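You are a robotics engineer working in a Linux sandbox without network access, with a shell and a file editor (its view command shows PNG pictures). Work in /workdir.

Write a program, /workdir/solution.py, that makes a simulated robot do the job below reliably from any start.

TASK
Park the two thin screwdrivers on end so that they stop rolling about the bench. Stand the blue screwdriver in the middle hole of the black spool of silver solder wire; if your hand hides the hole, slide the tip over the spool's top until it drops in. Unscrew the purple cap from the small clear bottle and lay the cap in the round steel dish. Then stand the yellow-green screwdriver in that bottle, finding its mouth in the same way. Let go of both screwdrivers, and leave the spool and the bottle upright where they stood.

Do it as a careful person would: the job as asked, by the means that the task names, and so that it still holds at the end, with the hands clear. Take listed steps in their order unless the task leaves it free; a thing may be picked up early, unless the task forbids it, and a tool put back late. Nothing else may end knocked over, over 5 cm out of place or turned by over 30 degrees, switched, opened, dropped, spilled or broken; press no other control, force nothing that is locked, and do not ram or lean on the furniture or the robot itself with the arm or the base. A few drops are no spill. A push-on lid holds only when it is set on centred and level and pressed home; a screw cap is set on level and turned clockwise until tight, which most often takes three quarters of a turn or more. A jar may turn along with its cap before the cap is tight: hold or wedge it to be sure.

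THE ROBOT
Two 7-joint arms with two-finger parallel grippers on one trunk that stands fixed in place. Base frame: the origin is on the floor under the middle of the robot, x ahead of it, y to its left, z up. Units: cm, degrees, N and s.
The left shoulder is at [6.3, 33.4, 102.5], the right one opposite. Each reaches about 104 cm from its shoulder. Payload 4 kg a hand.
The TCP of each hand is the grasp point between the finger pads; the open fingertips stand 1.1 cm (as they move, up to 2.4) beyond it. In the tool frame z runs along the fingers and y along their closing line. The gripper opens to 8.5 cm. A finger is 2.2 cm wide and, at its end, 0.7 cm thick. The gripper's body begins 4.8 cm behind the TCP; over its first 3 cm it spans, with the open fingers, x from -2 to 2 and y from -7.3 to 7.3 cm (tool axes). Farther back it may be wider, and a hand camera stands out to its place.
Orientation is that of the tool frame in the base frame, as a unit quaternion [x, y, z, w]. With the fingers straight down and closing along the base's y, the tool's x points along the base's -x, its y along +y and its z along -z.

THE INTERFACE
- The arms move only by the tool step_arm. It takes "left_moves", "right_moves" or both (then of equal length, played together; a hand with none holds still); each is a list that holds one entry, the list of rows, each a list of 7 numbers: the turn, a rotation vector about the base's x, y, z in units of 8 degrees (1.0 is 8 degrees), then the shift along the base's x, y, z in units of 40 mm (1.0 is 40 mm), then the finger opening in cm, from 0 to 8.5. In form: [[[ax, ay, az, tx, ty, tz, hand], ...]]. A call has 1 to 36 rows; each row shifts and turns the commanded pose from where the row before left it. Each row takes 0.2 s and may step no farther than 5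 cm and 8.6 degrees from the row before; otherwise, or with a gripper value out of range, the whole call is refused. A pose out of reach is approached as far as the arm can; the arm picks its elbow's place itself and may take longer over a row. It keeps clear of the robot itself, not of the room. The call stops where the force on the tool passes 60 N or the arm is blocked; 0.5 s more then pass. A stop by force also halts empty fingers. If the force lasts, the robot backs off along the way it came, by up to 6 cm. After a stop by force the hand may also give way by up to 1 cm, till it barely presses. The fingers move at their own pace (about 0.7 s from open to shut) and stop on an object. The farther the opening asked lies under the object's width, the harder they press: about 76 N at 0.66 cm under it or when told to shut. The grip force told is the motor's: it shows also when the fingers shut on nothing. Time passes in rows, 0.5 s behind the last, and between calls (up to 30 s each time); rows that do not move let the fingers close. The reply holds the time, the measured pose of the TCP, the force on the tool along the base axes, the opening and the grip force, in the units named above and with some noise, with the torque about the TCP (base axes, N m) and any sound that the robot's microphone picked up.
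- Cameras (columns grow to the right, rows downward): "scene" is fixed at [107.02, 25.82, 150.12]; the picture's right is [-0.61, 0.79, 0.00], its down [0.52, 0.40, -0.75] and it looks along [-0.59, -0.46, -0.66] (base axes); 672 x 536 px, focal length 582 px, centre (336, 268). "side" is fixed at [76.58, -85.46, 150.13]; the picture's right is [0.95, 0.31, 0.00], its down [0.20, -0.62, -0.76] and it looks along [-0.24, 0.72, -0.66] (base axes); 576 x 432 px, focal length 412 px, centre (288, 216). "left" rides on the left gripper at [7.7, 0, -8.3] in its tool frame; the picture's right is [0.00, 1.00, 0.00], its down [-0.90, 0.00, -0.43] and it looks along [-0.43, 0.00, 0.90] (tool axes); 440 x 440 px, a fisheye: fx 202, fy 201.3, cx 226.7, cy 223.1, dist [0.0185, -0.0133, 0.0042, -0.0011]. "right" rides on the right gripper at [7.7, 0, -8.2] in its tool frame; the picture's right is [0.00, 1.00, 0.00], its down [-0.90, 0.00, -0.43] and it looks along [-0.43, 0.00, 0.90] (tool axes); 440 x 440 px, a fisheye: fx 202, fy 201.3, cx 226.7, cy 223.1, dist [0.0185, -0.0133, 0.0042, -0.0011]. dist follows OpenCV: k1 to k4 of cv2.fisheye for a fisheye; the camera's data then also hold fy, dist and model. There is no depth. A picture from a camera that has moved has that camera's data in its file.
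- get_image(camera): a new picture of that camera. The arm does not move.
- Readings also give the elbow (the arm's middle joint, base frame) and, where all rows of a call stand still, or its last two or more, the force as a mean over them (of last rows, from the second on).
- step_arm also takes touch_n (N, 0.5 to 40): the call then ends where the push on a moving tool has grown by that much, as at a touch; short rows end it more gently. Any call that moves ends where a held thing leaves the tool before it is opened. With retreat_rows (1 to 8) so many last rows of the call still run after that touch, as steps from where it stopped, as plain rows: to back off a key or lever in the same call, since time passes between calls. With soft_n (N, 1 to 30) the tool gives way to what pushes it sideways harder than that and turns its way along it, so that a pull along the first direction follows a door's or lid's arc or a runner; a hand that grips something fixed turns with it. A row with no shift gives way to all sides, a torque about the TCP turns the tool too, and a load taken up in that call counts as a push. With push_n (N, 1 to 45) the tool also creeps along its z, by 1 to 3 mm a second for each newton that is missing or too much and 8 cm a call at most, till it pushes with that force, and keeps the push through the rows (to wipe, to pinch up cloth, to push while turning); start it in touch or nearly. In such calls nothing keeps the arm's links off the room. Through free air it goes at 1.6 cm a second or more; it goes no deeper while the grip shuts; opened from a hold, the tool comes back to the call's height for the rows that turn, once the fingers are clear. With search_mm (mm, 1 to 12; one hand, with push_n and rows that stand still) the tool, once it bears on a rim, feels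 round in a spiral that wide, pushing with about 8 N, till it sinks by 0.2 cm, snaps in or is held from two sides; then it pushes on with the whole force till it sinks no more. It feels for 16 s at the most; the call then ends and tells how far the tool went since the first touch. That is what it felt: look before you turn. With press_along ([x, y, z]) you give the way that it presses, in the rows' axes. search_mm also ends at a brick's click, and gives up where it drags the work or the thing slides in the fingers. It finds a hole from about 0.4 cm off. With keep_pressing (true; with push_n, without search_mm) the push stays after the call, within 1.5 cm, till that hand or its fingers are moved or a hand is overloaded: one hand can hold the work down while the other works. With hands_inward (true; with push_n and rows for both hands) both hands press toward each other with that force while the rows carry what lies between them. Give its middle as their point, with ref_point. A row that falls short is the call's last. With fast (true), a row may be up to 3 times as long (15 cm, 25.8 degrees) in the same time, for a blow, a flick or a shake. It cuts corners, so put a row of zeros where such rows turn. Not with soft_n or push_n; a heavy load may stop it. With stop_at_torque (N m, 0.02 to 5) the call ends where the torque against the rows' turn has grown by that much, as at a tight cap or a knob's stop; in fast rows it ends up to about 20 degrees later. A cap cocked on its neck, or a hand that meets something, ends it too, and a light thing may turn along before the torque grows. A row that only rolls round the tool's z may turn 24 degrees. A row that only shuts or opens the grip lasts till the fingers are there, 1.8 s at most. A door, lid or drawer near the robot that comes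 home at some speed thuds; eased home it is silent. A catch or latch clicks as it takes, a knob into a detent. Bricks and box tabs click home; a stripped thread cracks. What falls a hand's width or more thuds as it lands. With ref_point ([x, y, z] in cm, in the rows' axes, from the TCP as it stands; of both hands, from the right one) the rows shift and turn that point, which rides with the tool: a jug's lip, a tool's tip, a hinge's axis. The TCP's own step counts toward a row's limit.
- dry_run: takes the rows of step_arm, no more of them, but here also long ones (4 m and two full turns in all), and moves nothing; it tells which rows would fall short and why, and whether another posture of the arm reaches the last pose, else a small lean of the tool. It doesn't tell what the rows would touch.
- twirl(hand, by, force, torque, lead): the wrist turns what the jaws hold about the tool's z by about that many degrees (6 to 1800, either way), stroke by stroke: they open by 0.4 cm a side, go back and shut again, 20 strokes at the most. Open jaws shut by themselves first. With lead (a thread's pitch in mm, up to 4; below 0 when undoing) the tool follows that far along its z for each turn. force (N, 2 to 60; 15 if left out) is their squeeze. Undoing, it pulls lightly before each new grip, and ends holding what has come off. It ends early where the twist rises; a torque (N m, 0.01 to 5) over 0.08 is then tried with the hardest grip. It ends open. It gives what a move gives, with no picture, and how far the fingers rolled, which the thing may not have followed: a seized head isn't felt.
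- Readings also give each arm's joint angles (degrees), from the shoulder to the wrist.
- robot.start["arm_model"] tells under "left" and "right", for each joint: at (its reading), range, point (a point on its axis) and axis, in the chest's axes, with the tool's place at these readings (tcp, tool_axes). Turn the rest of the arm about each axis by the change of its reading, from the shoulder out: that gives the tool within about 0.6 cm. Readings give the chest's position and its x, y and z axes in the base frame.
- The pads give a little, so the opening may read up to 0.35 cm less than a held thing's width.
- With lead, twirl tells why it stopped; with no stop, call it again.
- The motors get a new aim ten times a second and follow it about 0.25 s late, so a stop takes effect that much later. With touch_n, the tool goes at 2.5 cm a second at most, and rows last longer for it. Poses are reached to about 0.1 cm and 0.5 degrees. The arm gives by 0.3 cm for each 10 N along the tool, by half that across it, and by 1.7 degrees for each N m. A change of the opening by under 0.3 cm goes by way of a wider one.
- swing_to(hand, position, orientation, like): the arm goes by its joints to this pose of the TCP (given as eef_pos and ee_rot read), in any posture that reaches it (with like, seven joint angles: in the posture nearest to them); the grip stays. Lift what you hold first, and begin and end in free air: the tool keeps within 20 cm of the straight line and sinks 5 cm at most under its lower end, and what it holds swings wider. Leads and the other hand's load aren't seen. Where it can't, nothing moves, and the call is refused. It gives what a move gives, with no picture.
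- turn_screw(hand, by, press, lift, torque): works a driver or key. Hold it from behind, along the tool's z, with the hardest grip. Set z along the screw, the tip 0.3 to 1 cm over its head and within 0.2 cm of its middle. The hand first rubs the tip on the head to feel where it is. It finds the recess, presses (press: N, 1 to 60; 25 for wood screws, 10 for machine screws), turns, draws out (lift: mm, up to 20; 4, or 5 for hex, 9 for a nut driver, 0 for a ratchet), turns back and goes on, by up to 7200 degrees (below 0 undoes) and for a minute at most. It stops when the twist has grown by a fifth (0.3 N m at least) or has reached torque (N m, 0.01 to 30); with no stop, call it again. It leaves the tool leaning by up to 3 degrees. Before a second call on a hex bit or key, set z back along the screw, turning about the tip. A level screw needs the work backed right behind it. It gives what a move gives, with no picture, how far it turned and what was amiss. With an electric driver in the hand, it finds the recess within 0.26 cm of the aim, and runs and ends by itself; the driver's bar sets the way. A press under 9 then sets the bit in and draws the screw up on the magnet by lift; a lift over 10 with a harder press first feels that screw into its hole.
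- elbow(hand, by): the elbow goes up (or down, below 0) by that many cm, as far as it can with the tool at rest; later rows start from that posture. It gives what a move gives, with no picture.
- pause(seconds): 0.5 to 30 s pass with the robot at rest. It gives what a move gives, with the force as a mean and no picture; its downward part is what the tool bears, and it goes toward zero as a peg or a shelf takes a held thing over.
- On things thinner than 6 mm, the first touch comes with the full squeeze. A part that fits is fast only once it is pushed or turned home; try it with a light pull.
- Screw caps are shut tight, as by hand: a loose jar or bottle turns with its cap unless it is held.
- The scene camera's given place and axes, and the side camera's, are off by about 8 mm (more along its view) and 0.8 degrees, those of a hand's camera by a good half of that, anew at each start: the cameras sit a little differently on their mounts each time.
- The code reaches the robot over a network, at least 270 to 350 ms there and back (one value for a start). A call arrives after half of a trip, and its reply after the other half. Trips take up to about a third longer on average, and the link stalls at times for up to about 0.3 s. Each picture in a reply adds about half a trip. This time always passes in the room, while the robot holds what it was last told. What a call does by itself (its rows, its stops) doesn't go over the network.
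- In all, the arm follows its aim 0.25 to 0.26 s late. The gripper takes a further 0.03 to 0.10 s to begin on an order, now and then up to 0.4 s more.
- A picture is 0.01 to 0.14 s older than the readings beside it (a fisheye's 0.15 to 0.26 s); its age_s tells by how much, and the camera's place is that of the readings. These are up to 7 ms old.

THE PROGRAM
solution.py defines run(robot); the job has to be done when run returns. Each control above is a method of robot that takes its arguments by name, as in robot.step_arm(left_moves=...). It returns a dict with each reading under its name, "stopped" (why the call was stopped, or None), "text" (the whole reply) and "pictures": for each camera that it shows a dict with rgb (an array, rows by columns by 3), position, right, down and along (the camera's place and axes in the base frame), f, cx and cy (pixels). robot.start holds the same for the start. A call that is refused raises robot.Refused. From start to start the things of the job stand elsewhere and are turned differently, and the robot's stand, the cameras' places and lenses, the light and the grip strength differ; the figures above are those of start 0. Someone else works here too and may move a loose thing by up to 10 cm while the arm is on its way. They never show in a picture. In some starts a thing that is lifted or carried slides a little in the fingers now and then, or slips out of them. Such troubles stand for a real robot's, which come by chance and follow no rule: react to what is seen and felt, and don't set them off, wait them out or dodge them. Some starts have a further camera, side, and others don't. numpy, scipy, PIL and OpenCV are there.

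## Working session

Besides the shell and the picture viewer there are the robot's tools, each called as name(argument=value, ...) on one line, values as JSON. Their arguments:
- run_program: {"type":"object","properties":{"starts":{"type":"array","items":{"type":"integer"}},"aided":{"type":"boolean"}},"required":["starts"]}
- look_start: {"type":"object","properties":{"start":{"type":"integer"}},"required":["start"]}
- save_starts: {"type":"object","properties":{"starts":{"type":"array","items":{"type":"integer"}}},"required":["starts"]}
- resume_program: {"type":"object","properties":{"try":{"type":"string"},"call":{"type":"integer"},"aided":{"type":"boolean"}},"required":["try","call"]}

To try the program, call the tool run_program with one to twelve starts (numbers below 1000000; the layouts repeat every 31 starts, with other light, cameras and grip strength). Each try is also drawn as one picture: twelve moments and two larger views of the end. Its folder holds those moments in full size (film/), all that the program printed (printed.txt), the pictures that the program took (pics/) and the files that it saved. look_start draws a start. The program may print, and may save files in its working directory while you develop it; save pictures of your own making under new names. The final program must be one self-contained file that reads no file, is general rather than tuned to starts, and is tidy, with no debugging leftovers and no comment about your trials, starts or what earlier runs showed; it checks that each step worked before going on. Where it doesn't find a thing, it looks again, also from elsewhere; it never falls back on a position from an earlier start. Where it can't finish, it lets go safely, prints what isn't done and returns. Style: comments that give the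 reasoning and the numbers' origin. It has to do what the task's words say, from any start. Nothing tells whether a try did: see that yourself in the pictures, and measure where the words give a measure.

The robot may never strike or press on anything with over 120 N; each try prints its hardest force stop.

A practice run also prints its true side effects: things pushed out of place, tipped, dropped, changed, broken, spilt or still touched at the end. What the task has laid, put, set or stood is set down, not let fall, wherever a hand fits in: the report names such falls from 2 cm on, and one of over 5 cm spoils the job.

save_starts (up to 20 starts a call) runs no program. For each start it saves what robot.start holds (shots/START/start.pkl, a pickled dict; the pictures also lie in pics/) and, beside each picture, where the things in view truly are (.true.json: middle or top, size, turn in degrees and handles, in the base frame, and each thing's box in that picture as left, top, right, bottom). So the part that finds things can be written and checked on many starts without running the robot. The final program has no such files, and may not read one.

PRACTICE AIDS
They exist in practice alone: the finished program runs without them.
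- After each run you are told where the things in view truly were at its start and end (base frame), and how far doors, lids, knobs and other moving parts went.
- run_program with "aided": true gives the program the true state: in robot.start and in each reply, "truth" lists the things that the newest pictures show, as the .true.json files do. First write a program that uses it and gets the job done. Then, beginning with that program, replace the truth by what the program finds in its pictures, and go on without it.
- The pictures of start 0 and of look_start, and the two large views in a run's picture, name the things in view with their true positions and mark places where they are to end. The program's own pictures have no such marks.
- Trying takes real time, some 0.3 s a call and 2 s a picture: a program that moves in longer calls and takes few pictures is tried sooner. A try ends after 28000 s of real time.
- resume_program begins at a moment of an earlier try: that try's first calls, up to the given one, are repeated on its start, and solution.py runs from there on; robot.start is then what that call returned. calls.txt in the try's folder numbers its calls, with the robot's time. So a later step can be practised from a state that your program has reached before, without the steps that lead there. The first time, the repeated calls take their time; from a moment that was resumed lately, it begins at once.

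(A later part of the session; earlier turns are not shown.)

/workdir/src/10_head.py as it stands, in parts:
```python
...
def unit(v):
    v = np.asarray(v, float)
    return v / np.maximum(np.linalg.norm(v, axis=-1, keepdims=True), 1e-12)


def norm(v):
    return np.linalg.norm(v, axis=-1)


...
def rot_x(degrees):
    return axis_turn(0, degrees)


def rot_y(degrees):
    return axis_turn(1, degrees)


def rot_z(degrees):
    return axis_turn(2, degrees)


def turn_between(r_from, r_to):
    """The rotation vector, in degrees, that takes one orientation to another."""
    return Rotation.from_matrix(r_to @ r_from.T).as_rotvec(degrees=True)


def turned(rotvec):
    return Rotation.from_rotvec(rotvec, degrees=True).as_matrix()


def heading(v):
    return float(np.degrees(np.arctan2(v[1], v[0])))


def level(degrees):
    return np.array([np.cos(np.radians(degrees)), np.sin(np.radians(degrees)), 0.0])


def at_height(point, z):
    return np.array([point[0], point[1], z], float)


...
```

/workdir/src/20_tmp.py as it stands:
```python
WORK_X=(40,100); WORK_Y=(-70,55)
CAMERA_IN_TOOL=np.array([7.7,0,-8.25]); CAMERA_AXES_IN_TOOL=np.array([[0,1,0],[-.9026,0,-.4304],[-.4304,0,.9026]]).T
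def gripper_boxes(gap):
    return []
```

View /workdir/pics/a.png

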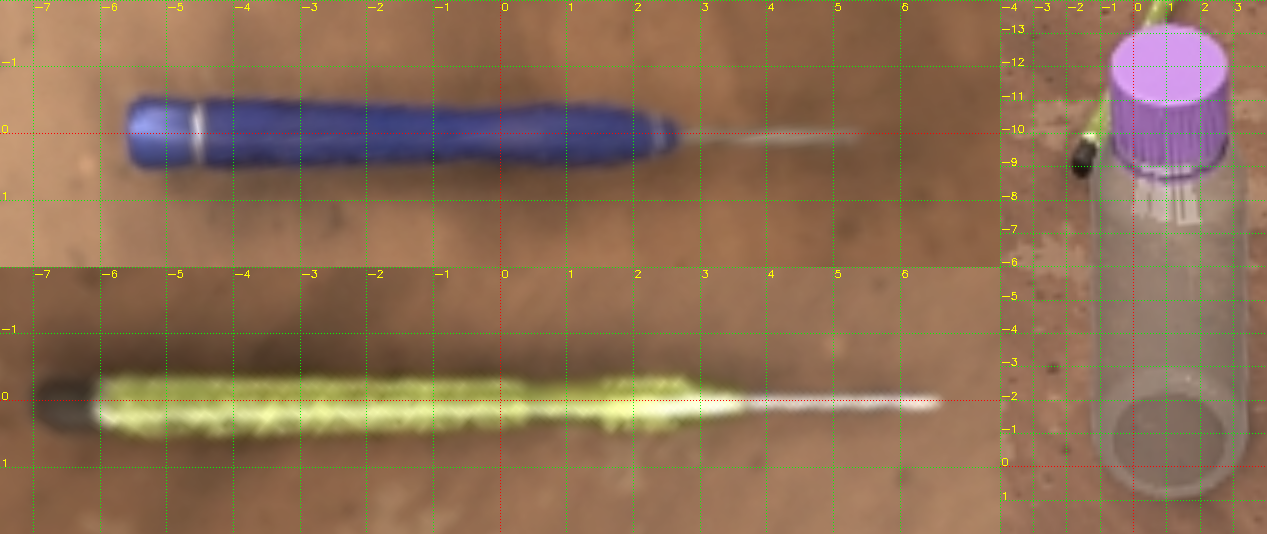

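```bash
cd /workdir; rm src/20_tmp.py; cat > src/15_things.py <<'E'

# -------------------------------------------------------------------------------------- the things
# Sizes of the parts, as listed for them or measured in calibrated close-ups.

# `colour_span` is the coloured part of the handle and `grip_at` the place for the pads, both counted
# from the butt. The yellow-green one stands only 2.3 cm out of the bottle, so it is held very high.
Driver = namedtuple("Driver", "name length radius colour_span grip_at holder")
BLUE = Driver("blue screwdriver", 11.2, 0.52, (0.0, 8.2), 2.2, "spool")
GREEN = Driver("yellow-green screwdriver", 13.5, 0.40, (0.8, 10.1), 1.7, "bottle")

SPOOL_RADIUS, SPOOL_RING_INSIDE, SPOOL_HOLE, SPOOL_HEIGHT = 2.7, 1.8, 0.75, 2.9
BOTTLE_RADIUS, BOTTLE_SHOULDER, BOTTLE_NECK, BOTTLE_MOUTH, BOTTLE_HEIGHT = 2.4, 8.3, 1.55, 1.3, 11.2
CAP_RADIUS, CAP_HEIGHT, CAP_TOP = 1.8, 1.9, 11.5
DISH_RADIUS, DISH_FLOOR_RADIUS, DISH_HEIGHT = 7.4, 5.5, 4.3
HOLDER_HEIGHT = {"spool": SPOOL_HEIGHT, "bottle": BOTTLE_HEIGHT}
HOLDER_BORE = {"spool": SPOOL_HOLE, "bottle": BOTTLE_MOUTH}

# What the hands can reach at bench height; things are searched for here.
WORK_X, WORK_Y = (38.0, 102.0), (-78.0, 62.0)

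Rod = namedtuple("Rod", "butt axis")  # a screwdriver's pose; the axis points at its tip

E
cat > src/20_arm.py <<'E'

# ------------------------------------------------------------------------------- the arms and hands

class Pose(namedtuple("Pose", "p r")):
    """Place and axes of a TCP; both may carry a leading axis for many poses at once."""

    def points(self, local):
        return self.p[..., None, :] + np.asarray(local, float) @ np.swapaxes(self.r, -1, -2)

    def point(self, local):
        return self.p + self.r @ np.asarray(local, float)

    def shifted(self, by):
        return Pose(self.p + by, self.r)

    def backed(self, distance):
        return Pose(self.p - distance * self.r[..., 2], self.r)

    def swung(self, turn, pivot):
        return Pose(pivot + turn @ (self.p - pivot), turn @ self.r)

    def pick(self, index):
        return Pose(self.p[index], self.r[index])


def pose_with(r, local, world):
    """The pose with axes r that puts a point given in tool axes at a point of the room."""
    return Pose(world - (r @ np.asarray(local, float)[..., None])[..., 0], r)


HALF_TURN = np.diag([-1.0, -1.0, 1.0])
CAMERA_IN_TOOL = np.array([7.7, 0.0, -8.25])
CAMERA_AXES_IN_TOOL = np.array([[0, 1, 0], [-0.9026, 0, -0.4304], [-0.4304, 0, 0.9026]]).T
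OPEN = 8.5
FINGER_HALF_WIDTH, FINGER_THICKNESS = 1.1, 0.7


def leaning(azimuth, lean, spin=0.0, roll=0.0):
    """Tool axes for fingers that point down, then `lean` toward `azimuth`.

    With spin 0 they close level and the camera is on the upper side, with 180 on the lower side.
    `roll` tips the whole hand about the level line along the azimuth.
    """
    return rot_z(azimuth) @ rot_x(roll) @ rot_y(180 - np.asarray(lean)) @ HALF_TURN @ rot_z(spin)


def fingertip_reach(gap):
    """The fingers swing on 5.7 cm links: their tips stand 1.1 cm beyond the TCP when open, 2.4 shut."""
    return np.sqrt(5.7 ** 2 - (gap / 2 - 0.6) ** 2) - 3.3


def gripper_boxes(gap):
    """Corners of the parts that the hand's own camera sees, in tool axes, about 0.2 cm oversize."""
    tip, half = fingertip_reach(gap), gap / 2
    boxes = [list(itertools.product((-2.2, 2.2), (-4, 0, 4), (-6.5, -4.6)))]
    for side in (-1, 1):
        inner = side * (half - 0.15)
        boxes.append(list(itertools.product((-1.3, 1.3), (inner, side * (half + 1.5)), (tip - 4, tip + 0.2))))
        boxes.append(list(itertools.product((-2, 2), (inner, side * (half + 3.2)), [tip - 3.7]))
                     + list(itertools.product((-2.2, 2.2), (side * 0.5, side * 7.3), [-6.2])))
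    return [np.array(box, float) for box in boxes]


def hand_balls(gap):
    """The hand as balls (x, y, z, radius) in tool axes, from the data sheet and pictures of it.

    The first FINGER_BALLS of them are the fingers.
    """
    tip, half = fingertip_reach(gap), gap / 2
    fingers = [(0, side * (half + 0.55), tip - back, 1.15) for back in (0.9, 2.6) for side in (-1, 1)]
    links = [ball for side in (-1, 1)
             for ball in ((0, side * (half + 1.5), tip - 5.4, 1.9), (0, side * 4.7, -6.9, 2.3))]
    camera = [(8.0, 0, -9.5, 2.1), (5.0, 0, -11.3, 1.5), (5.9, 2.5, -14.4, 2.5), (5.9, -2.5, -14.4, 2.5)]
    body = [(0, 0, -7.4, 2.6), (-3.8, 0, -9.2, 2.2), (-3.8, 0, -10.8, 2.2)]
    wrist = [(0, 0, z, 4.1) for z in (-12.0, -15.5, -19.0, -23.0)] + [(0, 0, z, 5.0) for z in (-27.0, -31.0)]
    return np.array(fingers + links + camera + body + wrist, float)


FINGER_BALLS = 4


class Arm:
    """An arm with its elbow straight up (joint 3 at zero), which has a closed-form inverse.

    The controller lets the elbow swing, which only adds freedom: what is in reach here is in
    reach for it.
    """

    def __init__(self, model, chest):
        joints = np.array(model["point"]) + chest
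        self.side = np.sign(joints[0, 1] - chest[1])  # the right arm is the left one's mirror image
        self.shoulder = at_height(joints[0], joints[1, 2])
        self.upper = norm(joints[3] - joints[1])
        self.fore = norm(joints[5] - joints[3])
        self.hand = norm(np.array(model["tcp"]) + chest - joints[5])
        self.limits = np.array(model["range"])[:, 1]
        self.stretch = self.upper + self.fore - 0.5  # keeps the elbow bent by 13 degrees

    def wrist(self, pose):
        return pose.p - self.hand * pose.r[..., 2]

    def _upper_arm(self, wrist):
        """Heading, shoulder pitch and elbow bend that bring the wrist to a point."""
        w = wrist - self.shoulder
        d = norm(w)
        bend = np.arccos(np.clip((d * d - self.upper ** 2 - self.fore ** 2) / (2 * self.upper * self.fore), -1, 1))
        pitch = np.arccos(w[..., 2] / d) - np.arctan2(self.fore * np.sin(bend), self.upper + self.fore * np.cos(bend))
        return np.degrees(np.arctan2(w[..., 1], w[..., 0])), np.degrees(pitch), np.degrees(bend)

    def forearm_axes(self, wrist):
        yaw, pitch, bend = self._upper_arm(wrist)
        return rot_z(yaw) @ rot_y(pitch + bend)

    def tool_axes(self, wrist, wrist_joints):
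        a, b, c = np.moveaxis(wrist_joints, -1, 0)
        return self.forearm_axes(wrist) @ rot_z(self.side * a) @ rot_y(b) @ rot_z(self.side * c) @ HALF_TURN

    def joints(self, pose):
        wrist = self.wrist(pose)
        yaw, pitch, bend = self._upper_arm(wrist)
        m = np.swapaxes(self.forearm_axes(wrist), -1, -2) @ pose.r @ HALF_TURN
        return np.stack([-self.side * yaw, pitch, 0 * yaw, bend,
                         self.side * np.degrees(np.arctan2(m[..., 1, 2], m[..., 0, 2])),
                         np.degrees(np.arccos(np.clip(m[..., 2, 2], -1, 1))),
                         self.side * np.degrees(np.arctan2(m[..., 2, 1], -m[..., 2, 0]))], -1)

    def slack(self, pose):
        """How far a pose lies inside the arm's range, in cm of stretch or tens of degrees.

        The wrist stays bent by 20 degrees or more, since it flips over when it goes straight.
        """
        q = np.abs(self.joints(pose))
        to_limits = (self.limits - 5 - q).min(-1)
        return np.minimum(self.stretch - norm(self.wrist(pose) - self.shoulder),
                          np.minimum(to_limits, q[..., 5] - 20) / 10)

    def drawn_in(self, pose):
        """Shift poses toward the shoulder as far as needed for the arm to reach them."""
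        w = self.wrist(pose) - self.shoulder
        return pose.shifted(-unit(w) * np.maximum(norm(w) - self.stretch + 0.05, 0)[..., None])

    def balls(self, pose, gap, load=None, elbow=None):
        """Centres and radii of the balls that cover the hand, its load, the forearm and upper arm."""
        local = hand_balls(gap) if load is None else np.vstack([hand_balls(gap), load])
        wrist = self.wrist(pose)
        if elbow is None:
            elbow = wrist - self.fore * self.forearm_axes(wrist)[..., 2]
        limb = [wrist + share * (elbow - wrist) for share in (0.2, 0.4, 0.6, 0.8, 1.0)]
        limb += [elbow + share * (self.shoulder - elbow) for share in (0.2, 0.4)]
        centres = np.concatenate([pose.points(local[:, :3]), np.stack(limb, -2)], -2)
        return centres, np.append(local[:, 3], [5, 5.5, 6, 7, 8, 7, 7])


def ball_gap(a, b):
    """The least distance between two sets of balls; the first may hold many poses."""
    return (norm(a[0][..., :, None, :] - b[0]) - a[1][:, None] - b[1]).min((-1, -2))


class Room:
    """What must not be hit: the bench, and the things on it as posts (x, y, radius, top)."""

    def __init__(self, bench, things, without=()):
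        self.bench = bench
        posts = [(0.0, 0.0, 8.0, 200.0)]  # the robot's mast
        for name, place in things.items():
            if name not in without and place is not None:
                posts += self._posts(name, place)
        self.posts = np.array(posts)

    def _posts(self, name, place):
        if isinstance(name, Driver):
            points = place.butt + np.linspace(0.3, name.length, 10)[:, None] * place.axis
            return [(x, y, 0.7, z + 0.6) for x, y, z in points]
        if name == "dish":
            return [(*(place + 6.6 * level(a))[:2], 1.0, self.bench + DISH_HEIGHT) for a in range(0, 360, 15)]
        if name == "bottle":
            return [(*place[:2], BOTTLE_RADIUS, self.bench + 9.0), (*place[:2], CAP_RADIUS, self.bench + CAP_TOP)]
        if name == "cap":
            return [(*place[:2], 2.1, place[2] + 1.0)]
        return [(*place[:2], SPOOL_RADIUS, self.bench + SPOOL_HEIGHT)]

    def distance(self, points):
        """From points to the nearest post."""
        aside = np.hypot(points[..., None, 0] - self.posts[:, 0], points[..., None, 1] - self.posts[:, 1])
        aside -= self.posts[:, 2]
        above = points[..., None, 2] - self.posts[:, 3]
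        outside = np.hypot(np.maximum(aside, 0), np.maximum(above, 0))
        return (outside + np.minimum(np.maximum(aside, above), 0)).min(-1)

    def clearance(self, balls, fingers_on_bench=False):
        centres, radii = balls
        floor = (centres[..., 2] - radii - self.bench)[..., FINGER_BALLS * fingers_on_bench:]
        return np.minimum((self.distance(centres) - radii).min(-1), floor.min(-1))

E
cat > src/50_plan.py <<'E'

# ---------------------------------------------------------------------------------------- planning
# Each planner lists many candidate poses, drops those out of reach or too near to something, and
# ranks the rest. Scores are in arbitrary points; room to spare counts up to a comfortable amount.

PICK_GAP = 3.2       # leaves a good centimetre on either side of a handle
PICK_RISE = 5.0      # the hand takes its last look from this far over the grasp
TIP_LIFT = 0.08      # the fingertips' height over the bench as they close
HOVER = 1.5          # the tip's height over the hole while it is lined up
RETREAT = 7.0        # a let-go screwdriver's butt leans out by up to 5 cm


def combinations(*choices):
    return np.array(list(itertools.product(*choices)), float).T


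def merit(slack, clearance):
    """Points for room to spare; minus infinity where there is too little."""
    points = 1.0 * np.minimum(slack, 2.0) + 1.5 * np.minimum(clearance, 2.5)
    return np.where((slack > 0) & (clearance > 0.5), points, -np.inf)


def rate(arm, room, stations, other=None, fingers_on_bench=False):
    """The merit of candidates that each have to pass several stations, given as (poses, gap)."""
    slack = np.min([arm.slack(poses) for poses, _ in stations], 0)
    clearance = np.zeros_like(slack)
    live = np.flatnonzero(slack > 0)
    if len(live):
        bodies = [arm.balls(poses.pick(live), gap) for poses, gap in stations]
        gaps = [room.clearance(body, fingers_on_bench) for body in bodies]
        if other is not None:
            gaps += [ball_gap(body, other) - ARM_GAP for body in bodies]
        clearance[live] = np.min(gaps, 0)
    return merit(slack, clearance)


ARM_GAP = 1.5        # the controller itself keeps the arms apart, so they need more room

Grasp = namedtuple("Grasp", "score hand pose rod")  # rod: the screwdriver in tool axes


def grasps(hand, arm, room, driver, rod, grip_at, leans, skews=(0,)):
    """Ways to pinch a lying screwdriver, best first.

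    The hand leans along the screwdriver, so that both fingertips come down to the bench. It may roll
    a little, too: up to 8 degrees the higher pad still reaches below the handle's middle.
    A skewed grasp turns the screwdriver into line as the fingers close.
    """
    lean, spin, roll, skew = combinations(leans, (0, 180), (0, -4, 4, -8, 8), skews)
    azimuth = heading(rod.axis) + skew
    r = leaning(azimuth, lean, spin, roll)
    along = rot_z(azimuth)[..., 0]
    # The pads meet the handle on a short line across their lowest corner; find the middle of that line.
    slant, tipped = np.radians(np.maximum(np.abs(lean), 0.01)), np.radians(np.abs(roll))
    depth = (driver.radius - TIP_LIFT - (driver.radius + FINGER_THICKNESS) * np.sin(tipped)) / np.cos(tipped)
    behind = depth * np.tan(slant)
    ahead = np.minimum(depth / np.tan(slant), 2 * FINGER_HALF_WIDTH / np.cos(slant) - behind)
    toward = np.where(lean >= 0, 1.0, -1.0)
    middle = at_height(rod.butt + grip_at * rod.axis, room.bench + driver.radius)
    below = -(rot_z(azimuth) @ rot_x(roll))[..., 2]
    corner = middle - along * (toward * (ahead - behind) / 2)[:, None] + below * depth[:, None]
    corner_in_tool = np.stack([-FINGER_HALF_WIDTH * toward * np.where(spin == 0, 1, -1), 0 * lean,
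                               0 * lean + fingertip_reach(2 * driver.radius)], -1)
    poses = pose_with(r, corner_in_tool, corner)
    stations = [(arm.drawn_in(poses.shifted(rise * UP)), PICK_GAP) for rise in (PICK_RISE / 2, PICK_RISE)]
    score = rate(arm, room, [(poses, PICK_GAP), (poses.shifted(1.5 * UP), PICK_GAP)] + stations, None, True)
    score -= (lean / 35) ** 2 + 0.35 * np.abs(roll) + 0.15 * np.abs(skew)
    found = []
    for k in np.argsort(-score)[:np.isfinite(score).sum()]:
        pose = poses.pick(k)
        held = Rod((middle - grip_at * along[k] - pose.p) @ pose.r, along[k] @ pose.r)
        found.append(Grasp(score[k], hand, pose, held))
    return found


def upright_axes(held, azimuth):
    """Tool axes that make a held screwdriver point straight down, the fingers toward `azimuth`."""
    down = unit(held.axis)
    forward = unit(UP - down * down[2])
    return rot_z(azimuth) @ np.array([forward, np.cross(forward, down), -down])


def plan_standing(arm, room, driver, held, foot, start):
    """The best side from which to lower a held screwdriver into its holder: (score, azimuth)."""
    azimuths = np.arange(-180.0, 180.0, 10.0)
    tip = held.butt + driver.length * held.axis
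    # The bottle's posts include the cap's place, where the fingers have to go; so check a bit higher.
    lowest = room.bench + (2.5 if driver.holder == "bottle" else 0.0)
    down = pose_with(upright_axes(held, azimuths), tip, at_height(foot, lowest))
    hover = pose_with(down.r, tip, at_height(foot, room.bench + HOLDER_HEIGHT[driver.holder] + HOVER))
    score = rate(arm, room, [(hover, 1.0), (down, 5.0), (down.backed(RETREAT), 5.0)])
    score -= np.abs(arm.joints(hover) - arm.joints(start))[:, 4:].sum(-1) / 250
    return score.max(), azimuths[score.argmax()]


def plan_direct(arms, room, driver, rod, foot):
    """The best grasp with which the screwdriver can be stood in its holder, or None.

    The fingers have to point toward the tip or straight down: when the screwdriver is upright the
    hand then lies level or above it, clear of the bench.
    """
    best = None
    for hand, arm in arms.items():
        for grasp in grasps(hand, arm, room, driver, rod, driver.grip_at, range(0, 51, 10))[:8]:
            score = grasp.score + plan_standing(arm, room, driver, grasp.rod, foot, grasp.pose)[0]
            if np.isfinite(score) and (best is None or score > best.score):
                best = grasp._replace(score=score)
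    return best


def plan_relay(arms, room, later_room, driver, rod, foot, is_free):
    """A grasp and a pose to lay the screwdriver down at, such that it can be stood from there."""
    options = []
    for hand, arm in arms.items():
        found = [grasp for grip_at in (2.2, 4.5, driver.colour_span[1] - 1.7)
                 for grasp in grasps(hand, arm, room, driver, rod, grip_at, range(-50, 51, 10), (0, -15, 15, -30, 30))]
        options += sorted(found, key=lambda grasp: -grasp.score)[:3]
    x, y, turn = combinations(np.arange(-24, 25, 4), np.arange(-32, 33, 4), np.arange(-180, 180, 20))
    middle = rod.butt + rod.axis * driver.length / 2
    middles = middle + np.stack([x, y, 0 * x], -1)
    for grasp in sorted(options, key=lambda grasp: -grasp.score):
        arm = arms[grasp.hand]
        poses = pose_with(rot_z(turn) @ grasp.pose.r, grasp.rod.butt + grasp.rod.axis * driver.length / 2, middles)
        line = poses.points(grasp.rod.butt + np.linspace(0, driver.length, 5)[:, None] * grasp.rod.axis)
        axes = poses.r @ grasp.rod.axis
        space = later_room.distance(line).min(-1)
        # A quick test that some hand has an easy grasp there saves most of the full plans.
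        easy = np.max([other.slack(Pose(line[:, 1] + 2 * UP, leaning(np.degrees(np.arctan2(axes[:, 1], axes[:, 0])), 20, 180)))
                       for other in arms.values()], 0)
        live = np.flatnonzero(is_free(line).all(-1) & (space > 3) & (easy > 1) & (arm.slack(poses) > 0))
        if not len(live):
            continue
        spots = poses.pick(live)
        score = rate(arm, room, [(spots, PICK_GAP), (spots.shifted(PICK_RISE * UP), PICK_GAP)], None, True)
        score += (0.4 * np.minimum(space, 9) - 0.08 * np.hypot(x, y) - np.abs(turn) / 120)[live]
        for k in np.argsort(-score)[:min(12, np.isfinite(score).sum())]:
            then = plan_direct(arms, later_room, driver, Rod(line[live[k], 0], axes[live[k]]), foot)
            if then is not None and then.score > GOOD_PLAN:
                return grasp, spots.pick(k)
    return None


GOOD_PLAN = 7.0      # of the 11.5 points that a grasp and its standing pose can get together

HOLD_GAP, CAP_GAP = 7.5, 5.4   # openings with which the fingers go round the bottle and the cap
HOLD_BACK = 7.0                # the holding hand comes in and leaves along its fingers by this much
CAP_RISE = 4.0
Uncapping = namedtuple("Uncapping", "score holder hold turner lean spin first stroke")


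def bottle_grip(foot, azimuth, lean, height):
    """The holding hand's pose: the pads' front half on the bottle's body."""
    return pose_with(leaning(azimuth, lean), [0, 0, 0.9], foot + np.multiply.outer(height, UP))


def cap_in_tool(lean):
    """The middle of the gripped cap in tool axes; the pads' lowest corner ends 0.25 cm over its edge."""
    lean = np.radians(lean)
    inset = (CAP_HEIGHT / 2 - 0.25 - FINGER_HALF_WIDTH * np.sin(lean)) / np.cos(lean)
    # A leaning pad meets the cap on the upright line through its lowest corner, shifted toward the middle.
    aside = 0.55 * np.sin(lean)
    return aside * np.cos(lean), fingertip_reach(2 * CAP_RADIUS) - inset - aside * np.sin(lean)


def cap_grip(middle, azimuth, lean, spin):
    x, z = cap_in_tool(lean)
    return pose_with(leaning(azimuth, lean, spin), [x if spin else -x, 0, z], middle)


def plan_dish(arm, room, grip, cap, dish, other=None):
    """Where in the dish, and turned how, to lay a cap held with the pose `grip`: (score, pose).

    `cap` is the cap's middle in tool axes. The pose is for the cap resting at the bench's height.
    """
    turn, x, y = combinations(np.arange(-180, 180, 15), (0, -1.5, 1.5), (0, -1.5, 1.5))
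    spots = at_height(dish, room.bench + CAP_HEIGHT / 2) + np.stack([x, y, 0 * x], -1)
    poses = pose_with(rot_z(turn) @ grip.r, cap, spots)
    stations = [(poses.shifted(0.2 * UP), CAP_GAP), (poses.shifted((DISH_HEIGHT + 2) * UP), CAP_GAP)]
    score = rate(arm, room, stations, other, True) - 0.5 * np.hypot(x, y)
    score -= np.abs(arm.joints(poses) - arm.joints(grip))[:, 4:].sum(-1) / 250
    return score.max(), poses.pick(score.argmax())


def longest_stroke(points, joints, most):
    """The best run of neighbouring candidates that a wrist passes without a jump: (score, first, steps)."""
    best = (-np.inf, 0, 0)
    smooth = np.abs(np.roll(joints, -1, 0) - joints).max(-1) < 40
    worst = points
    for steps in range(1, most + 1):
        worst = np.where(np.roll(smooth, 1 - steps), np.minimum(worst, np.roll(points, -steps)), -np.inf)
        if steps >= 3:
            best = max(best, (worst.max() + 2.0 * np.log(steps), int(worst.argmax()), steps))
    return best


def plan_uncapping(arms, room, foot, dish):
    """Ways to unscrew the cap, best first. `room` is without the bottle.

    One hand holds the body from the side, nearly level so that its camera stays clear of the other.
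    That one grips the cap from above. Where it can't reach straight down it leans, and its wrist then
    goes round the bottle's axis in each stroke.
    """
    plans = []
    azimuths = np.arange(-180.0, 180.0, 10.0)
    cap = foot + (CAP_TOP - CAP_HEIGHT / 2) * UP
    for holder in HANDS:
        arm, turner = arms[holder], arms[OTHER[holder]]
        azimuth, lean, height = combinations(azimuths, (70, 78, 86), (5.5, 6.6))
        holds = bottle_grip(foot, azimuth, lean, height)
        hold_score = rate(arm, room, [(holds.backed(back), HOLD_GAP) for back in (0, HOLD_BACK / 2, HOLD_BACK)])
        live = np.flatnonzero(hold_score > hold_score.max() - 2.5)
        for cap_lean, spin in [(0, 0)] + list(itertools.product((10, 20, 30, 40, 50), (0, 180))):
            grips = cap_grip(cap, azimuths, cap_lean, spin)
            alone = rate(turner, room, [(grips, CAP_GAP), (grips.shifted(2.5 * UP), CAP_GAP)])
            if not len(live) or not np.isfinite(alone).any():
                continue
            grip = grips.pick(alone.argmax())
            to_dish = plan_dish(turner, room, grip, (cap - grip.p) @ grip.r, dish)[0]
            body, joints = turner.balls(grips, CAP_GAP), turner.joints(grips)
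            for k in live if np.isfinite(to_dish) else []:
                apart = ball_gap(body, arm.balls(holds.pick(k), 2 * BOTTLE_RADIUS))
                score, first, steps = longest_stroke(alone + merit(2.0, apart - 0.5), joints, 12)
                score += hold_score[k] + 0.3 * to_dish - (cap_lean / 25) ** 2
                if np.isfinite(score):
                    plans.append(Uncapping(score, holder, (azimuth[k], lean[k], height[k]), OTHER[holder],
                                           cap_lean, spin, azimuths[first], 10.0 * steps))
    return sorted(plans, key=lambda plan: -plan.score)


def plan_look(arm, room, start, gap, target, others, across=None, steep=False):
    """Poses from which a hand's camera sees `target` from near by, best first.

    `others` are the other arm's balls, `across` a level line to look along, if it matters.
    """
    bearing, rise, distance = combinations(np.arange(0, 360, 20), (45, 65, 80) if steep else (20, 35, 50), (17, 23, 31))
    sight = (rot_z(bearing) @ rot_y(rise))[..., 0]
    eyes = target - sight * distance[:, None]
    ray = target - sight[:, None] * (distance[:, None] * np.linspace(0.25, 1, 8))[..., None]
    open_view = np.minimum(room.distance(ray).min(-1), ball_gap((ray, np.zeros(8)), others))
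    view_score = np.minimum(open_view, 3.0) - 0.2 * distance + (0.04 * rise if steep else -0.03 * np.abs(rise - 35))
    if across is not None:
        view_score += 6 * np.minimum(np.abs(sight @ across), 0.75)
    axes = leaning(*combinations(np.arange(0, 360, 20), (10, 35, 55, 75), np.arange(0, 360, 90)))
    # The fingers fill the picture's lower third, so aim for 10 degrees over its middle.
    aim = axes @ (CAMERA_AXES_IN_TOOL @ [0, -0.17, 0.985])
    centred = sight @ aim.T
    i, j = np.nonzero((centred > np.cos(np.radians(24))) & (open_view > 1.0)[:, None])
    poses = pose_with(axes[j], CAMERA_IN_TOOL, eyes[i])
    score = view_score[i] + 10 * centred[i, j] - np.abs(arm.joints(poses) - arm.joints(start)).sum(-1) / 200
    live = np.flatnonzero(arm.slack(poses) > 0)
    live = live[np.argsort(-score[live])[:500]]
    if not len(live):
        return []
    poses = poses.pick(live)
    score = score[live] + rate(arm, room, [(poses, gap), (poses.shifted(-1.5 * UP), gap)], (others[0], others[1] + 1.5))
    return [poses.pick(k) for k in np.argsort(-score)[:min(6, np.isfinite(score).sum())]]


def straight(start, goal, count):
    share = np.linspace(0, 1, count + 1)[:, None]
    return Pose(start.p + share * (goal.p - start.p), turned(share * turn_between(start.r, goal.r)) @ start.r)


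def crossings(arm, start, goal):
    """Ways between two poses: straight, and with the wrist's joints turning evenly.

    The latter never meets a joint's end, where the shortest turn may.
    """
    q0, q1 = arm.joints(start), arm.joints(goal)
    count = int(max(3, norm(goal.p - start.p) / 2.0, np.abs(q1 - q0).max() / 5))
    line = straight(start, goal, count)
    share = np.linspace(0, 1, count + 1)[:, None]
    wrist = arm.wrist(start) + share * (arm.wrist(goal) - arm.wrist(start))
    r = arm.tool_axes(wrist, (q0 + share * (q1 - q0))[:, 4:])
    return line, Pose(line.p, r), Pose(wrist + arm.hand * r[..., 2], r)


def plan_paths(arm, room, start, goal, gap, load, others, over_bench=None):
    """Clear paths (up, across, down) from one pose to another, cheapest first.

    With a load, low paths that stay over the bench are preferred: it is the least far to fall.
    """
    paths = []
    for rise in (0, 3, 6, 10, 14, 19, 25, 32):
        cruise = min(start.p[2], goal.p[2]) + rise
        lifted, lowering = (arm.drawn_in(end.shifted(max(cruise - end.p[2], 0) * UP)) for end in (start, goal))
        up = straight(start, lifted, int(norm(lifted.p - start.p) / 2) + 1)
        down = straight(lowering, goal, int(norm(lowering.p - goal.p) / 2) + 1)
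        for across in crossings(arm, lifted, lowering):
            legs = (up, arm.drawn_in(across), down)
            path = Pose(np.concatenate([leg.p for leg in legs]), np.concatenate([leg.r for leg in legs]))
            slack, steps = arm.slack(path), np.abs(np.diff(arm.joints(path), axis=0))
            if slack.min() < min(slack[0], slack[-1], 0) - 0.3 or steps.max() > 40:
                continue
            body = arm.balls(path, gap, load)
            clearance = np.minimum(room.clearance(body), ball_gap(body, others) - ARM_GAP)
            # Near its ends the path may be as tight as they are; on the way it needs 2 cm.
            index = np.arange(len(clearance))
            needed = np.minimum(clearance[0] + 0.15 * index, clearance[-1] + 0.15 * index[::-1]) - 0.8
            if (clearance < np.minimum(np.maximum(needed, min(clearance[0], clearance[-1], 0.6) - 0.2), 2.0)).any():
                continue
            cost = norm(np.diff(path.p, axis=0)).sum() + 0.1 * steps.sum()
            if load is not None:
                cost += path.p[:, 2].max() + 5 * (~over_bench(path.points(load[:, :3]).mean(-2))).sum()
            paths.append((cost, path))
        if len(paths) >= 4:
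            break
    return [path for _, path in sorted(paths, key=lambda entry: entry[0])]

E
cat > dev/lib.py <<'E'
import glob,json,pickle,time
for _f in sorted(glob.glob('/workdir/src/*.py')): exec(compile(open(_f).read(),_f,'exec'))
np.set_printoptions(precision=2,suppress=True,linewidth=170)
def truth_things(th):
    T={}
    for n,D in(('blue screwdriver',BLUE),('green screwdriver',GREEN)):
        ax=level(th[n]['yaw']-90); T[D]=Rod(np.array(th[n]['centre'])-ax*D.length/2,ax)
    for n,k in(('solder spool','spool'),('small clear bottle','bottle'),('steel parts dish','dish')): T[k]=at_height(th[n]['centre'],78)
    return T
def load_start(s):
    d=pickle.load(open(f'/workdir/shots/{s}/start.pkl','rb')); th={}
    for c in d['pictures']:
        for t in json.load(open(f'/workdir/shots/{s}/pics/000_{c}.true.json'))['things']: th[t['name']]=t
    return d,truth_things(th)
E
cat > dev/plantest.py <<'E'
from lib import *
def desc(g): return None if g is None else f"{g.hand} {g.score:.1f} lean {np.degrees(np.arcsin(g.rod.axis[2])):.0f} cam{'tip' if g.rod.axis[0]>0 else 'butt'} roll {np.degrees(np.arcsin(g.pose.r[2,1])):.0f}"
for s in range(20):
    d,T=load_start(s); arms={h:Arm(d['arm_model'][h],np.array(d['chest position'])) for h in HANDS}
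    xmin=min([T[k][0] for k in('spool','bottle','dish')]+[T[k].butt[0] for k in (BLUE,GREEN)])
    free=lambda p:(p[...,0]>xmin)&(p[...,0]<85)
    print('==',s)
    for D in(BLUE,GREEN):
        t=time.time(); room=Room(78,T,[D]); g=plan_direct(arms,room,D,T[D],T[D.holder]); o=desc(g)
        if g is None or g.score<GOOD_PLAN:
            r=plan_relay(arms,room,room,D,T[D],T[D.holder],free); o=f'{o} RELAY '+(f'{desc(r[0])} {r[0].pose.p}->{r[1].p}' if r else 'NONE')
        else:
            arm=arms[g.hand]; sc,az=plan_standing(arm,room,D,g.rod,T[D.holder],g.pose)
            top=T[D.holder]+HOLDER_HEIGHT[D.holder]*UP
            hov=pose_with(upright_axes(g.rod,az),g.rod.butt+D.length*g.rod.axis,top+HOVER*UP)
            oa=arms[OTHER[g.hand]]; park=Pose(np.array([50,38*oa.side,108.]),leaning(0,25))
            load=np.array([[*(g.rod.butt+k*g.rod.axis),.5] for k in np.linspace(.5,D.length-.5,8)])
            ps=plan_paths(arm,room,arm.drawn_in(g.pose.shifted(4*UP)),hov,1,load,oa.balls(park,8.5),lambda p:p[...,0]>xmin-2)
            lk=plan_look(oa,room,park,8.5,top+3*UP,arm.balls(hov,1),hov.r[:,1])
            o+=f' az {az} q {arm.joints(g.pose)[4:].round()} -> {arm.joints(hov)[4:].round()} paths {len(ps)} zmax {ps[0].p[:,2].max() if ps else 0:.0f} looks {len(lk)}'
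            if lk: e=lk[0].point(CAMERA_IN_TOOL)-top-3*UP; o+=f' d {norm(e):.0f} across {abs(unit(e)@hov.r[:,1]):.2f} p {len(plan_paths(oa,room,park,lk[0],8.5,None,arm.balls(hov,1,load)))}'
        print('  ',D.name[:4],o,f'{time.time()-t:.1f}s')
        if D is BLUE:
            away=unit(T['spool']-T['bottle']); ax=unit(-UP-0.42*away); T[BLUE]=Rod(T['spool']-0.6*away-ax*11.2,ax)
            t=time.time(); P=plan_uncapping(arms,Room(78,T,['bottle']),T['bottle'],T['dish'])
            print('   cap',len(P),[np.round(x,1).tolist() if not isinstance(x,str) else x for x in P[0]] if P else None,f'{time.time()-t:.1f}s')
E
cd dev; python3 plantest.py
```

```text
== 0
   blue left 11.0 lean 0 cambutt roll -0 az -90.0 q [  0.  70. 145.] -> [-97.  84. 136.] paths 6 zmax 94 looks 6 d 17 across 0.77 p 5 0.2s
   cap 0 None 0.2s
   yell right 9.1 lean 0 camtip roll 0 az -40.0 q [ -0.  80. 137.] -> [88. 91. 19.] paths 4 zmax 103 looks 6 d 17 across 0.81 p 2 0.2s
== 1
   blue right 10.2 lean 20 camtip roll 0 az -40.0 q [  20.   71. -113.] -> [77. 72. 66.] paths 5 zmax 92 looks 6 d 31 across 0.71 p 4 0.2s
   cap 0 None 0.1s
   yell right 10.2 lean 0 camtip roll 0 az -40.0 q [-0. 69. 40.] -> [104.  76.  43.] paths 5 zmax 102 looks 6 d 31 across 0.81 p 6 0.1s
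== 2
   blue None RELAY right 5.4 lean -20 cambutt roll 0 [79.8  -4.19 80.71]->[ 59.34 -15.92  80.69] 0.2s
   cap 0 None 0.2s
   yell left 10.2 lean 0 camtip roll 0 az -70.0 q [  0.  58. -25.] -> [-120.   61.  -41.] paths 4 zmax 102 looks 6 d 17 across 0.77 p 6 0.2s
== 3
   blue right 10.1 lean 0 cambutt roll -0 az 60.0 q [ 0. 77. 44.] -> [-132.   44.  142.] paths 4 zmax 91 looks 6 d 23 across 0.71 p 6 0.1s
   cap 0 None 0.1s
   yell left 7.3 lean 0 camtip roll -4 az 0.0 q [ -2.  78. 116.] -> [109.  56.  58.] paths 4 zmax 102 looks 6 d 17 across 0.81 p 4 0.1s
== 4
   blue right 9.0 lean 20 cambutt roll -0 az 100.0 q [ 5. 86. 14.] -> [-69.  85. 129.] paths 5 zmax 92 looks 6 d 17 across 0.81 p 6 0.1s
   cap 0 None 0.2s
   yell right 9.2 lean 0 cambutt roll -0 az 60.0 q [ 0. 79. 16.] -> [-93.  87. 140.] paths 4 zmax 102 looks 6 d 17 across 0.81 p 4 0.1s
== 5
   blue left 10.6 lean 10 cambutt roll -0 az -70.0 q [  5.  55. 153.] -> [-109.   61.  140.] paths 5 zmax 92 looks 6 d 23 across 0.77 p 4 0.1s
   cap 0 None 0.1s
   yell None RELAY right 1.8 lean -20 cambutt roll 0 [81.95 -2.94 80.71]->[ 70.01 -20.37  80.71] 0.1s
== 6
   blue right 7.6 lean 0 cambutt roll -4 az -30.0 q [ -1.  73. -77.] -> [  87.   93. -134.] paths 5 zmax 95 looks 6 d 17 across 0.77 p 0 0.2s
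   cap 0 None 0.1s
   yell left 10.2 lean 10 cambutt roll -0 az -90.0 q [ 10.  65. 115.] -> [-87.  69. 108.] paths 5 zmax 103 looks 6 d 17 across 0.77 p 6 0.2s
== 7
   blue left 10.4 lean 20 camtip roll 0 az 50.0 q [-15.  38.  37.] -> [84. 70. 35.] paths 6 zmax 92 looks 6 d 31 across 0.77 p 6 0.1s
   cap 0 None 0.2s
   yell None RELAY right 5.7 lean -10 cambutt roll 0 [73.95 -2.99 80.63]->[69.33 -2.66 80.63] 0.2s
== 8
   blue left 10.7 lean 10 cambutt roll -0 az 40.0 q [ -12.   48. -110.] -> [  77.   87. -147.] paths 6 zmax 95 looks 6 d 17 across 0.81 p 5 0.1s
   cap 0 None 0.1s
   yell right 10.1 lean 0 camtip roll 0 az 60.0 q [  0.  43. -47.] -> [-93.  87. -41.] paths 4 zmax 102 looks 6 d 17 across 0.81 p 4 0.2s
== 9
   blue left 10.3 lean 10 cambutt roll -0 az 30.0 q [  -5.   47. -155.] -> [  99.   70. -142.] paths 6 zmax 95 looks 6 d 17 across 0.77 p 3 0.2s
   cap 0 None 0.1s
   yell None RELAY right 5.7 lean -10 cambutt roll 0 [ 74.87 -11.07  80.63]->[ 72.56 -11.85  80.63] 0.1s
== 10
   blue left 11.0 lean 0 cambutt roll -0 az 30.0 q [  -0.   59. -136.] -> [ 102.   79. -136.] paths 6 zmax 94 looks 6 d 31 across 0.77 p 6 0.1s
   cap 0 None 0.2s
   yell right 10.1 lean 10 camtip roll 0 az -30.0 q [-2. 57. 11.] -> [102.  72.  30.] paths 4 zmax 103 looks 6 d 17 across 0.77 p 5 0.2s
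== 11
   blue right 11.0 lean 0 cambutt roll -0 az 90.0 q [  0.  53. 148.] -> [-101.   82.  144.] paths 6 zmax 91 looks 6 d 17 across 0.63 p 4 0.2s
   cap 0 None 0.1s
   yell None RELAY right 5.8 lean 0 cambutt roll -0 [ 73.68 -25.21  80.48]->[ 70.74 -23.95  80.48] 0.2s
== 12
   blue left 10.8 lean 0 cambutt roll -0 az 40.0 q [ -0.  70. -56.] -> [  93.   85. -124.] paths 4 zmax 91 looks 6 d 31 across 0.71 p 5 0.1s
   cap 0 None 0.1s
   yell right 10.1 lean 10 camtip roll 0 az 50.0 q [ 10.  70. -80.] -> [-81.  84. -34.] paths 5 zmax 104 looks 6 d 17 across 0.77 p 6 0.2s
== 13
   blue left 11.0 lean 0 cambutt roll -0 az -80.0 q [  0.  63. 130.] -> [-97.  83. 136.] paths 6 zmax 94 looks 6 d 17 across 0.81 p 6 0.2s
   cap 0 None 0.1s
   yell right 10.1 lean 10 cambutt roll -0 az -50.0 q [-11.  63. -78.] -> [  82.   83. -119.] paths 4 zmax 104 looks 6 d 23 across 0.63 p 0 0.2s
== 14
   blue right 10.4 lean 10 cambutt roll -0 az 100.0 q [ -8.  61. -38.] -> [-86.  77. 120.] paths 5 zmax 92 looks 6 d 23 across 0.71 p 6 0.1s
   cap 0 None 0.1s
   yell right 10.1 lean 0 cambutt roll -0 az 60.0 q [  0.  67. 106.] -> [-93.  87. 135.] paths 5 zmax 103 looks 6 d 17 across 0.81 p 5 0.1s
== 15
   blue right 10.9 lean 10 cambutt roll -0 az 100.0 q [  9.  64. 122.] -> [-80.  86. 137.] paths 6 zmax 95 looks 6 d 17 across 0.81 p 6 0.1s
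   cap 0 None 0.2s
   yell None RELAY right 5.8 lean 0 camtip roll 0 [ 63.87 -18.19  80.48]->[ 67.32 -14.05  80.48] 0.3s
== 16
   blue right 10.5 lean 20 cambutt roll -0 az 110.0 q [21. 70. 96.] -> [-71.  83. 114.] paths 5 zmax 95 looks 6 d 17 across 0.77 p 6 0.1s
   cap 0 None 0.2s
   yell None RELAY right 5.1 lean -20 camtip roll 0 [ 79.96 -13.86  80.71]->[72.57 -6.01 80.71] 0.1s
== 17
   blue right 10.4 lean 20 camtip roll 0 az -10.0 q [ 21.  60. -73.] -> [92. 60. 48.] paths 5 zmax 92 looks 6 d 17 across 0.77 p 4 0.1s
   cap 0 None 0.1s
   yell right 10.1 lean 0 camtip roll 0 az -20.0 q [-0. 60. 57.] -> [100.  85.  27.] paths 5 zmax 103 looks 6 d 17 across 0.81 p 3 0.2s
== 18
   blue right 10.3 lean 10 cambutt roll -0 az 90.0 q [  8.  37. 145.] -> [-94.  63. 119.] paths 4 zmax 95 looks 6 d 17 across 0.77 p 4 0.2s
   cap 0 None 0.2s
   yell right 10.2 lean 0 camtip roll 0 az -30.0 q [-0. 63. 40.] -> [91. 89. 28.] paths 5 zmax 102 looks 6 d 17 across 0.77 p 6 0.2s
== 19
   blue left 10.9 lean 10 cambutt roll -0 az -80.0 q [  9.  50. 129.] -> [-82.  84. 138.] paths 6 zmax 92 looks 6 d 17 across 0.81 p 6 0.1s
   cap 0 None 0.1s
   yell None RELAY right 5.0 lean -30 cambutt roll 0 [82.49  0.46 80.71]->[68.68 -9.07 80.71] 0.1s
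```

```bash
cd /workdir; python3 - <<'E'
import re
p='src/20_arm.py'; s=open(p).read()
s=s.replace("""            return [(*(place + 6.6 * level(a))[:2], 1.0, self.bench + DISH_HEIGHT) for a in range(0, 360, 15)]
""","""            return [(*(place + radius * level(a))[:2], 0.5, self.bench + height) for a in range(0, 360, 15)
                    for radius, height in ((DISH_RADIUS - 0.2, DISH_HEIGHT), (DISH_RADIUS - 1.1, DISH_HEIGHT / 2))]
""")
s=s.replace("""        self.bench = bench
        posts = [(0.0""","""        self.bench = bench
        self.things = {name: place for name, place in things.items() if name not in without}
        posts = [(0.0""")
s=s.replace("""        for name, place in things.items():
            if name not in without and place is not None:
                posts += self._posts(name, place)
        self.posts = np.array(posts)
""","""        for name, place in self.things.items():
            posts += self._posts(name, place)
        self.posts = np.array(posts)

    def without(self, *names):
        return Room(self.bench, self.things, names)
""")
open(p,'w').write(s)
p='src/50_plan.py'; s=open(p).read()
s=s.replace("""    # The bottle's posts include the cap's place, where the fingers have to go; so check a bit higher.
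    lowest = room.bench + (2.5 if driver.holder == "bottle" else 0.0)
    down = pose_with(upright_axes(held, azimuths), tip, at_height(foot, lowest))
""","""    down = pose_with(upright_axes(held, azimuths), tip, at_height(foot, room.bench))
""")
s=s.replace("score = rate(arm, room, [(hover, 1.0)","score = rate(arm, room.without(driver.holder), [(hover, 1.0)")
s=s.replace("stations = [(poses.shifted(0.2 * UP), CAP_GAP), (poses.shifted((DISH_HEIGHT + 2) * UP), CAP_GAP)]","stations = [(poses.shifted(rise * UP), CAP_LET_GO) for rise in (0.2, DISH_HEIGHT + 2)]")
s=s.replace("CAP_RISE = 4.0\n","CAP_LET_GO = 4.6\nCAP_RISE = 4.0\n")
open(p,'w').write(s)
E
cd dev; python3 plantest.py | grep -v blue | cut -c1-130 | paste - - - | sed 's/  */ /g'
```

```text
== 0	 cap 214 [20.9, 'left', [-100.0, 78.0, 6.6], 'right', 10, 0, 10.0, 120.0] 0.5s	 yell right 8.9 lean 0 cambutt roll -0 az -60.0 q [ -0. 80. -43.] -> [ 74. 101. -147.] paths 5 zmax 103 looks 6 d 23 across 0
== 1	 cap 32 [16.3, 'left', [-10.0, 86.0, 6.6], 'right', 20, 0, 0.0, 50.0] 0.2s	 yell right 11.0 lean 0 cambutt roll -0 az -40.0 q [ -0. 69. -140.] -> [ 104. 76. -137.] paths 5 zmax 102 looks 6 d 31 acro
== 2	 cap 184 [19.9, 'left', [0.0, 86.0, 6.6], 'right', 10, 0, -60.0, 120.0] 0.6s	 yell right 10.9 lean 10 cambutt roll -0 az 70.0 q [ 10. 46. 129.] -> [-84. 82. 127.] paths 4 zmax 104 looks 6 d 17 across 0.7
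== 3	 cap 72 [17.4, 'left', [-70.0, 86.0, 6.6], 'right', 20, 0, -30.0, 80.0] 0.3s	 yell left 8.1 lean 0 cambutt roll 4 az 0.0 q [ -2. 78. -64.] -> [ 109. 56. -122.] paths 4 zmax 102 looks 6 d 17 across 0.81 
== 4	 cap 95 [19.8, 'left', [-80.0, 70.0, 5.5], 'right', 0, 0, -120.0, 80.0] 0.4s	 yell right 9.6 lean 0 cambutt roll -0 az -50.0 q [ 0. 79. 16.] -> [ 95. 86. -141.] paths 5 zmax 103 looks 6 d 17 across 0.72
== 5	 cap 4 [15.7, 'left', [0.0, 86.0, 6.6], 'right', 20, 0, 10.0, 40.0] 0.2s	 yell None RELAY right 1.8 lean -20 cambutt roll 0 [81.95 -2.94 80.71]->[ 70.01 -20.37 80.71] 0.2s
== 6	 cap 198 [20.7, 'left', [0.0, 78.0, 6.6], 'right', 0, 0, -60.0, 120.0] 0.5s	 yell left 11.0 lean 10 cambutt roll -0 az -90.0 q [ 10. 65. 115.] -> [-87. 69. 108.] paths 5 zmax 103 looks 6 d 17 across 0.7
== 7	 cap 204 [20.8, 'left', [-100.0, 78.0, 6.6], 'right', 10, 0, 10.0, 120.0] 0.5s	 yell None RELAY right 5.7 lean -10 cambutt roll 0 [73.95 -2.99 80.63]->[69.33 -2.66 80.63] 0.2s
== 8	 cap 150 [20.3, 'left', [-80.0, 78.0, 6.6], 'right', 0, 0, -140.0, 120.0] 0.4s	 yell right 10.9 lean 0 cambutt roll -0 az 60.0 q [ 0. 43. 133.] -> [-93. 87. 139.] paths 4 zmax 102 looks 6 d 17 across 0.81
== 9	 cap 334 [20.8, 'left', [-90.0, 78.0, 6.6], 'right', 10, 0, 20.0, 120.0] 0.5s	 yell None RELAY right 5.7 lean -10 cambutt roll 0 [ 74.87 -11.07 80.63]->[ 72.56 -11.85 80.63] 0.2s
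== 10	 cap 336 [20.9, 'left', [-90.0, 78.0, 6.6], 'right', 10, 0, 20.0, 120.0] 0.6s	 yell right 10.9 lean 10 camtip roll 0 az -30.0 q [-2. 57. 11.] -> [102. 72. 30.] paths 4 zmax 103 looks 6 d 17 across 0.77 p 
== 11	 cap 273 [20.7, 'left', [-90.0, 78.0, 6.6], 'right', 10, 0, 20.0, 120.0] 0.4s	 yell None RELAY right 5.8 lean 0 cambutt roll -0 [ 73.68 -25.21 80.48]->[ 70.74 -23.95 80.48] 0.2s
== 12	 cap 233 [20.8, 'left', [-80.0, 78.0, 6.6], 'right', 10, 180, 30.0, 120.0] 0.4s	 yell right 10.8 lean 10 camtip roll 0 az 60.0 q [ 10. 70. -80.] -> [-74. 91. -40.] paths 5 zmax 104 looks 6 d 17 across 0.81 
== 13	 cap 55 [16.9, 'left', [-60.0, 78.0, 6.6], 'right', 20, 0, 40.0, 30.0] 0.3s	 yell right 10.8 lean 10 cambutt roll -0 az -50.0 q [-11. 63. -78.] -> [ 82. 83. -119.] paths 4 zmax 104 looks 6 d 23 across
== 14	 cap 172 [20.3, 'left', [-10.0, 78.0, 6.6], 'right', 0, 0, -70.0, 120.0] 0.4s	 yell right 10.8 lean 10 cambutt roll -0 az 60.0 q [11. 62. 96.] -> [-85. 81. 129.] paths 5 zmax 104 looks 6 d 17 across 0.81 p
== 15	 cap 143 [20.7, 'left', [-110.0, 70.0, 5.5], 'right', 10, 0, 20.0, 100.0] 0.4s	 yell None RELAY right 5.8 lean 0 camtip roll 0 [ 63.87 -18.19 80.48]->[ 67.32 -14.05 80.48] 0.4s
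== 16	 cap 262 [20.9, 'left', [-100.0, 78.0, 6.6], 'right', 10, 0, 10.0, 120.0] 0.5s	 yell None RELAY right 5.1 lean -20 camtip roll 0 [ 79.96 -13.86 80.71]->[72.57 -6.01 80.71] 0.1s
== 17	 cap 211 [20.7, 'left', [30.0, 78.0, 6.6], 'right', 10, 180, 140.0, 120.0] 0.4s	 yell right 10.8 lean 10 camtip roll 0 az -30.0 q [-11. 51. 69.] -> [84. 82. 43.] paths 4 zmax 104 looks 6 d 17 across 0.77 p 
== 18	 cap 286 [20.8, 'left', [-90.0, 78.0, 6.6], 'right', 10, 0, 20.0, 120.0] 0.5s	 yell right 10.9 lean 10 camtip roll 0 az -40.0 q [-9. 49. 49.] -> [78. 88. 43.] paths 5 zmax 104 looks 6 d 17 across 0.81 p 3 0
== 19	 cap 75 [17.3, 'left', [-60.0, 86.0, 6.6], 'right', 20, 0, -40.0, 110.0] 0.4s	 yell None RELAY right 5.0 lean -30 cambutt roll 0 [82.49 0.46 80.71]->[68.68 -9.07 80.71] 0.2s
```

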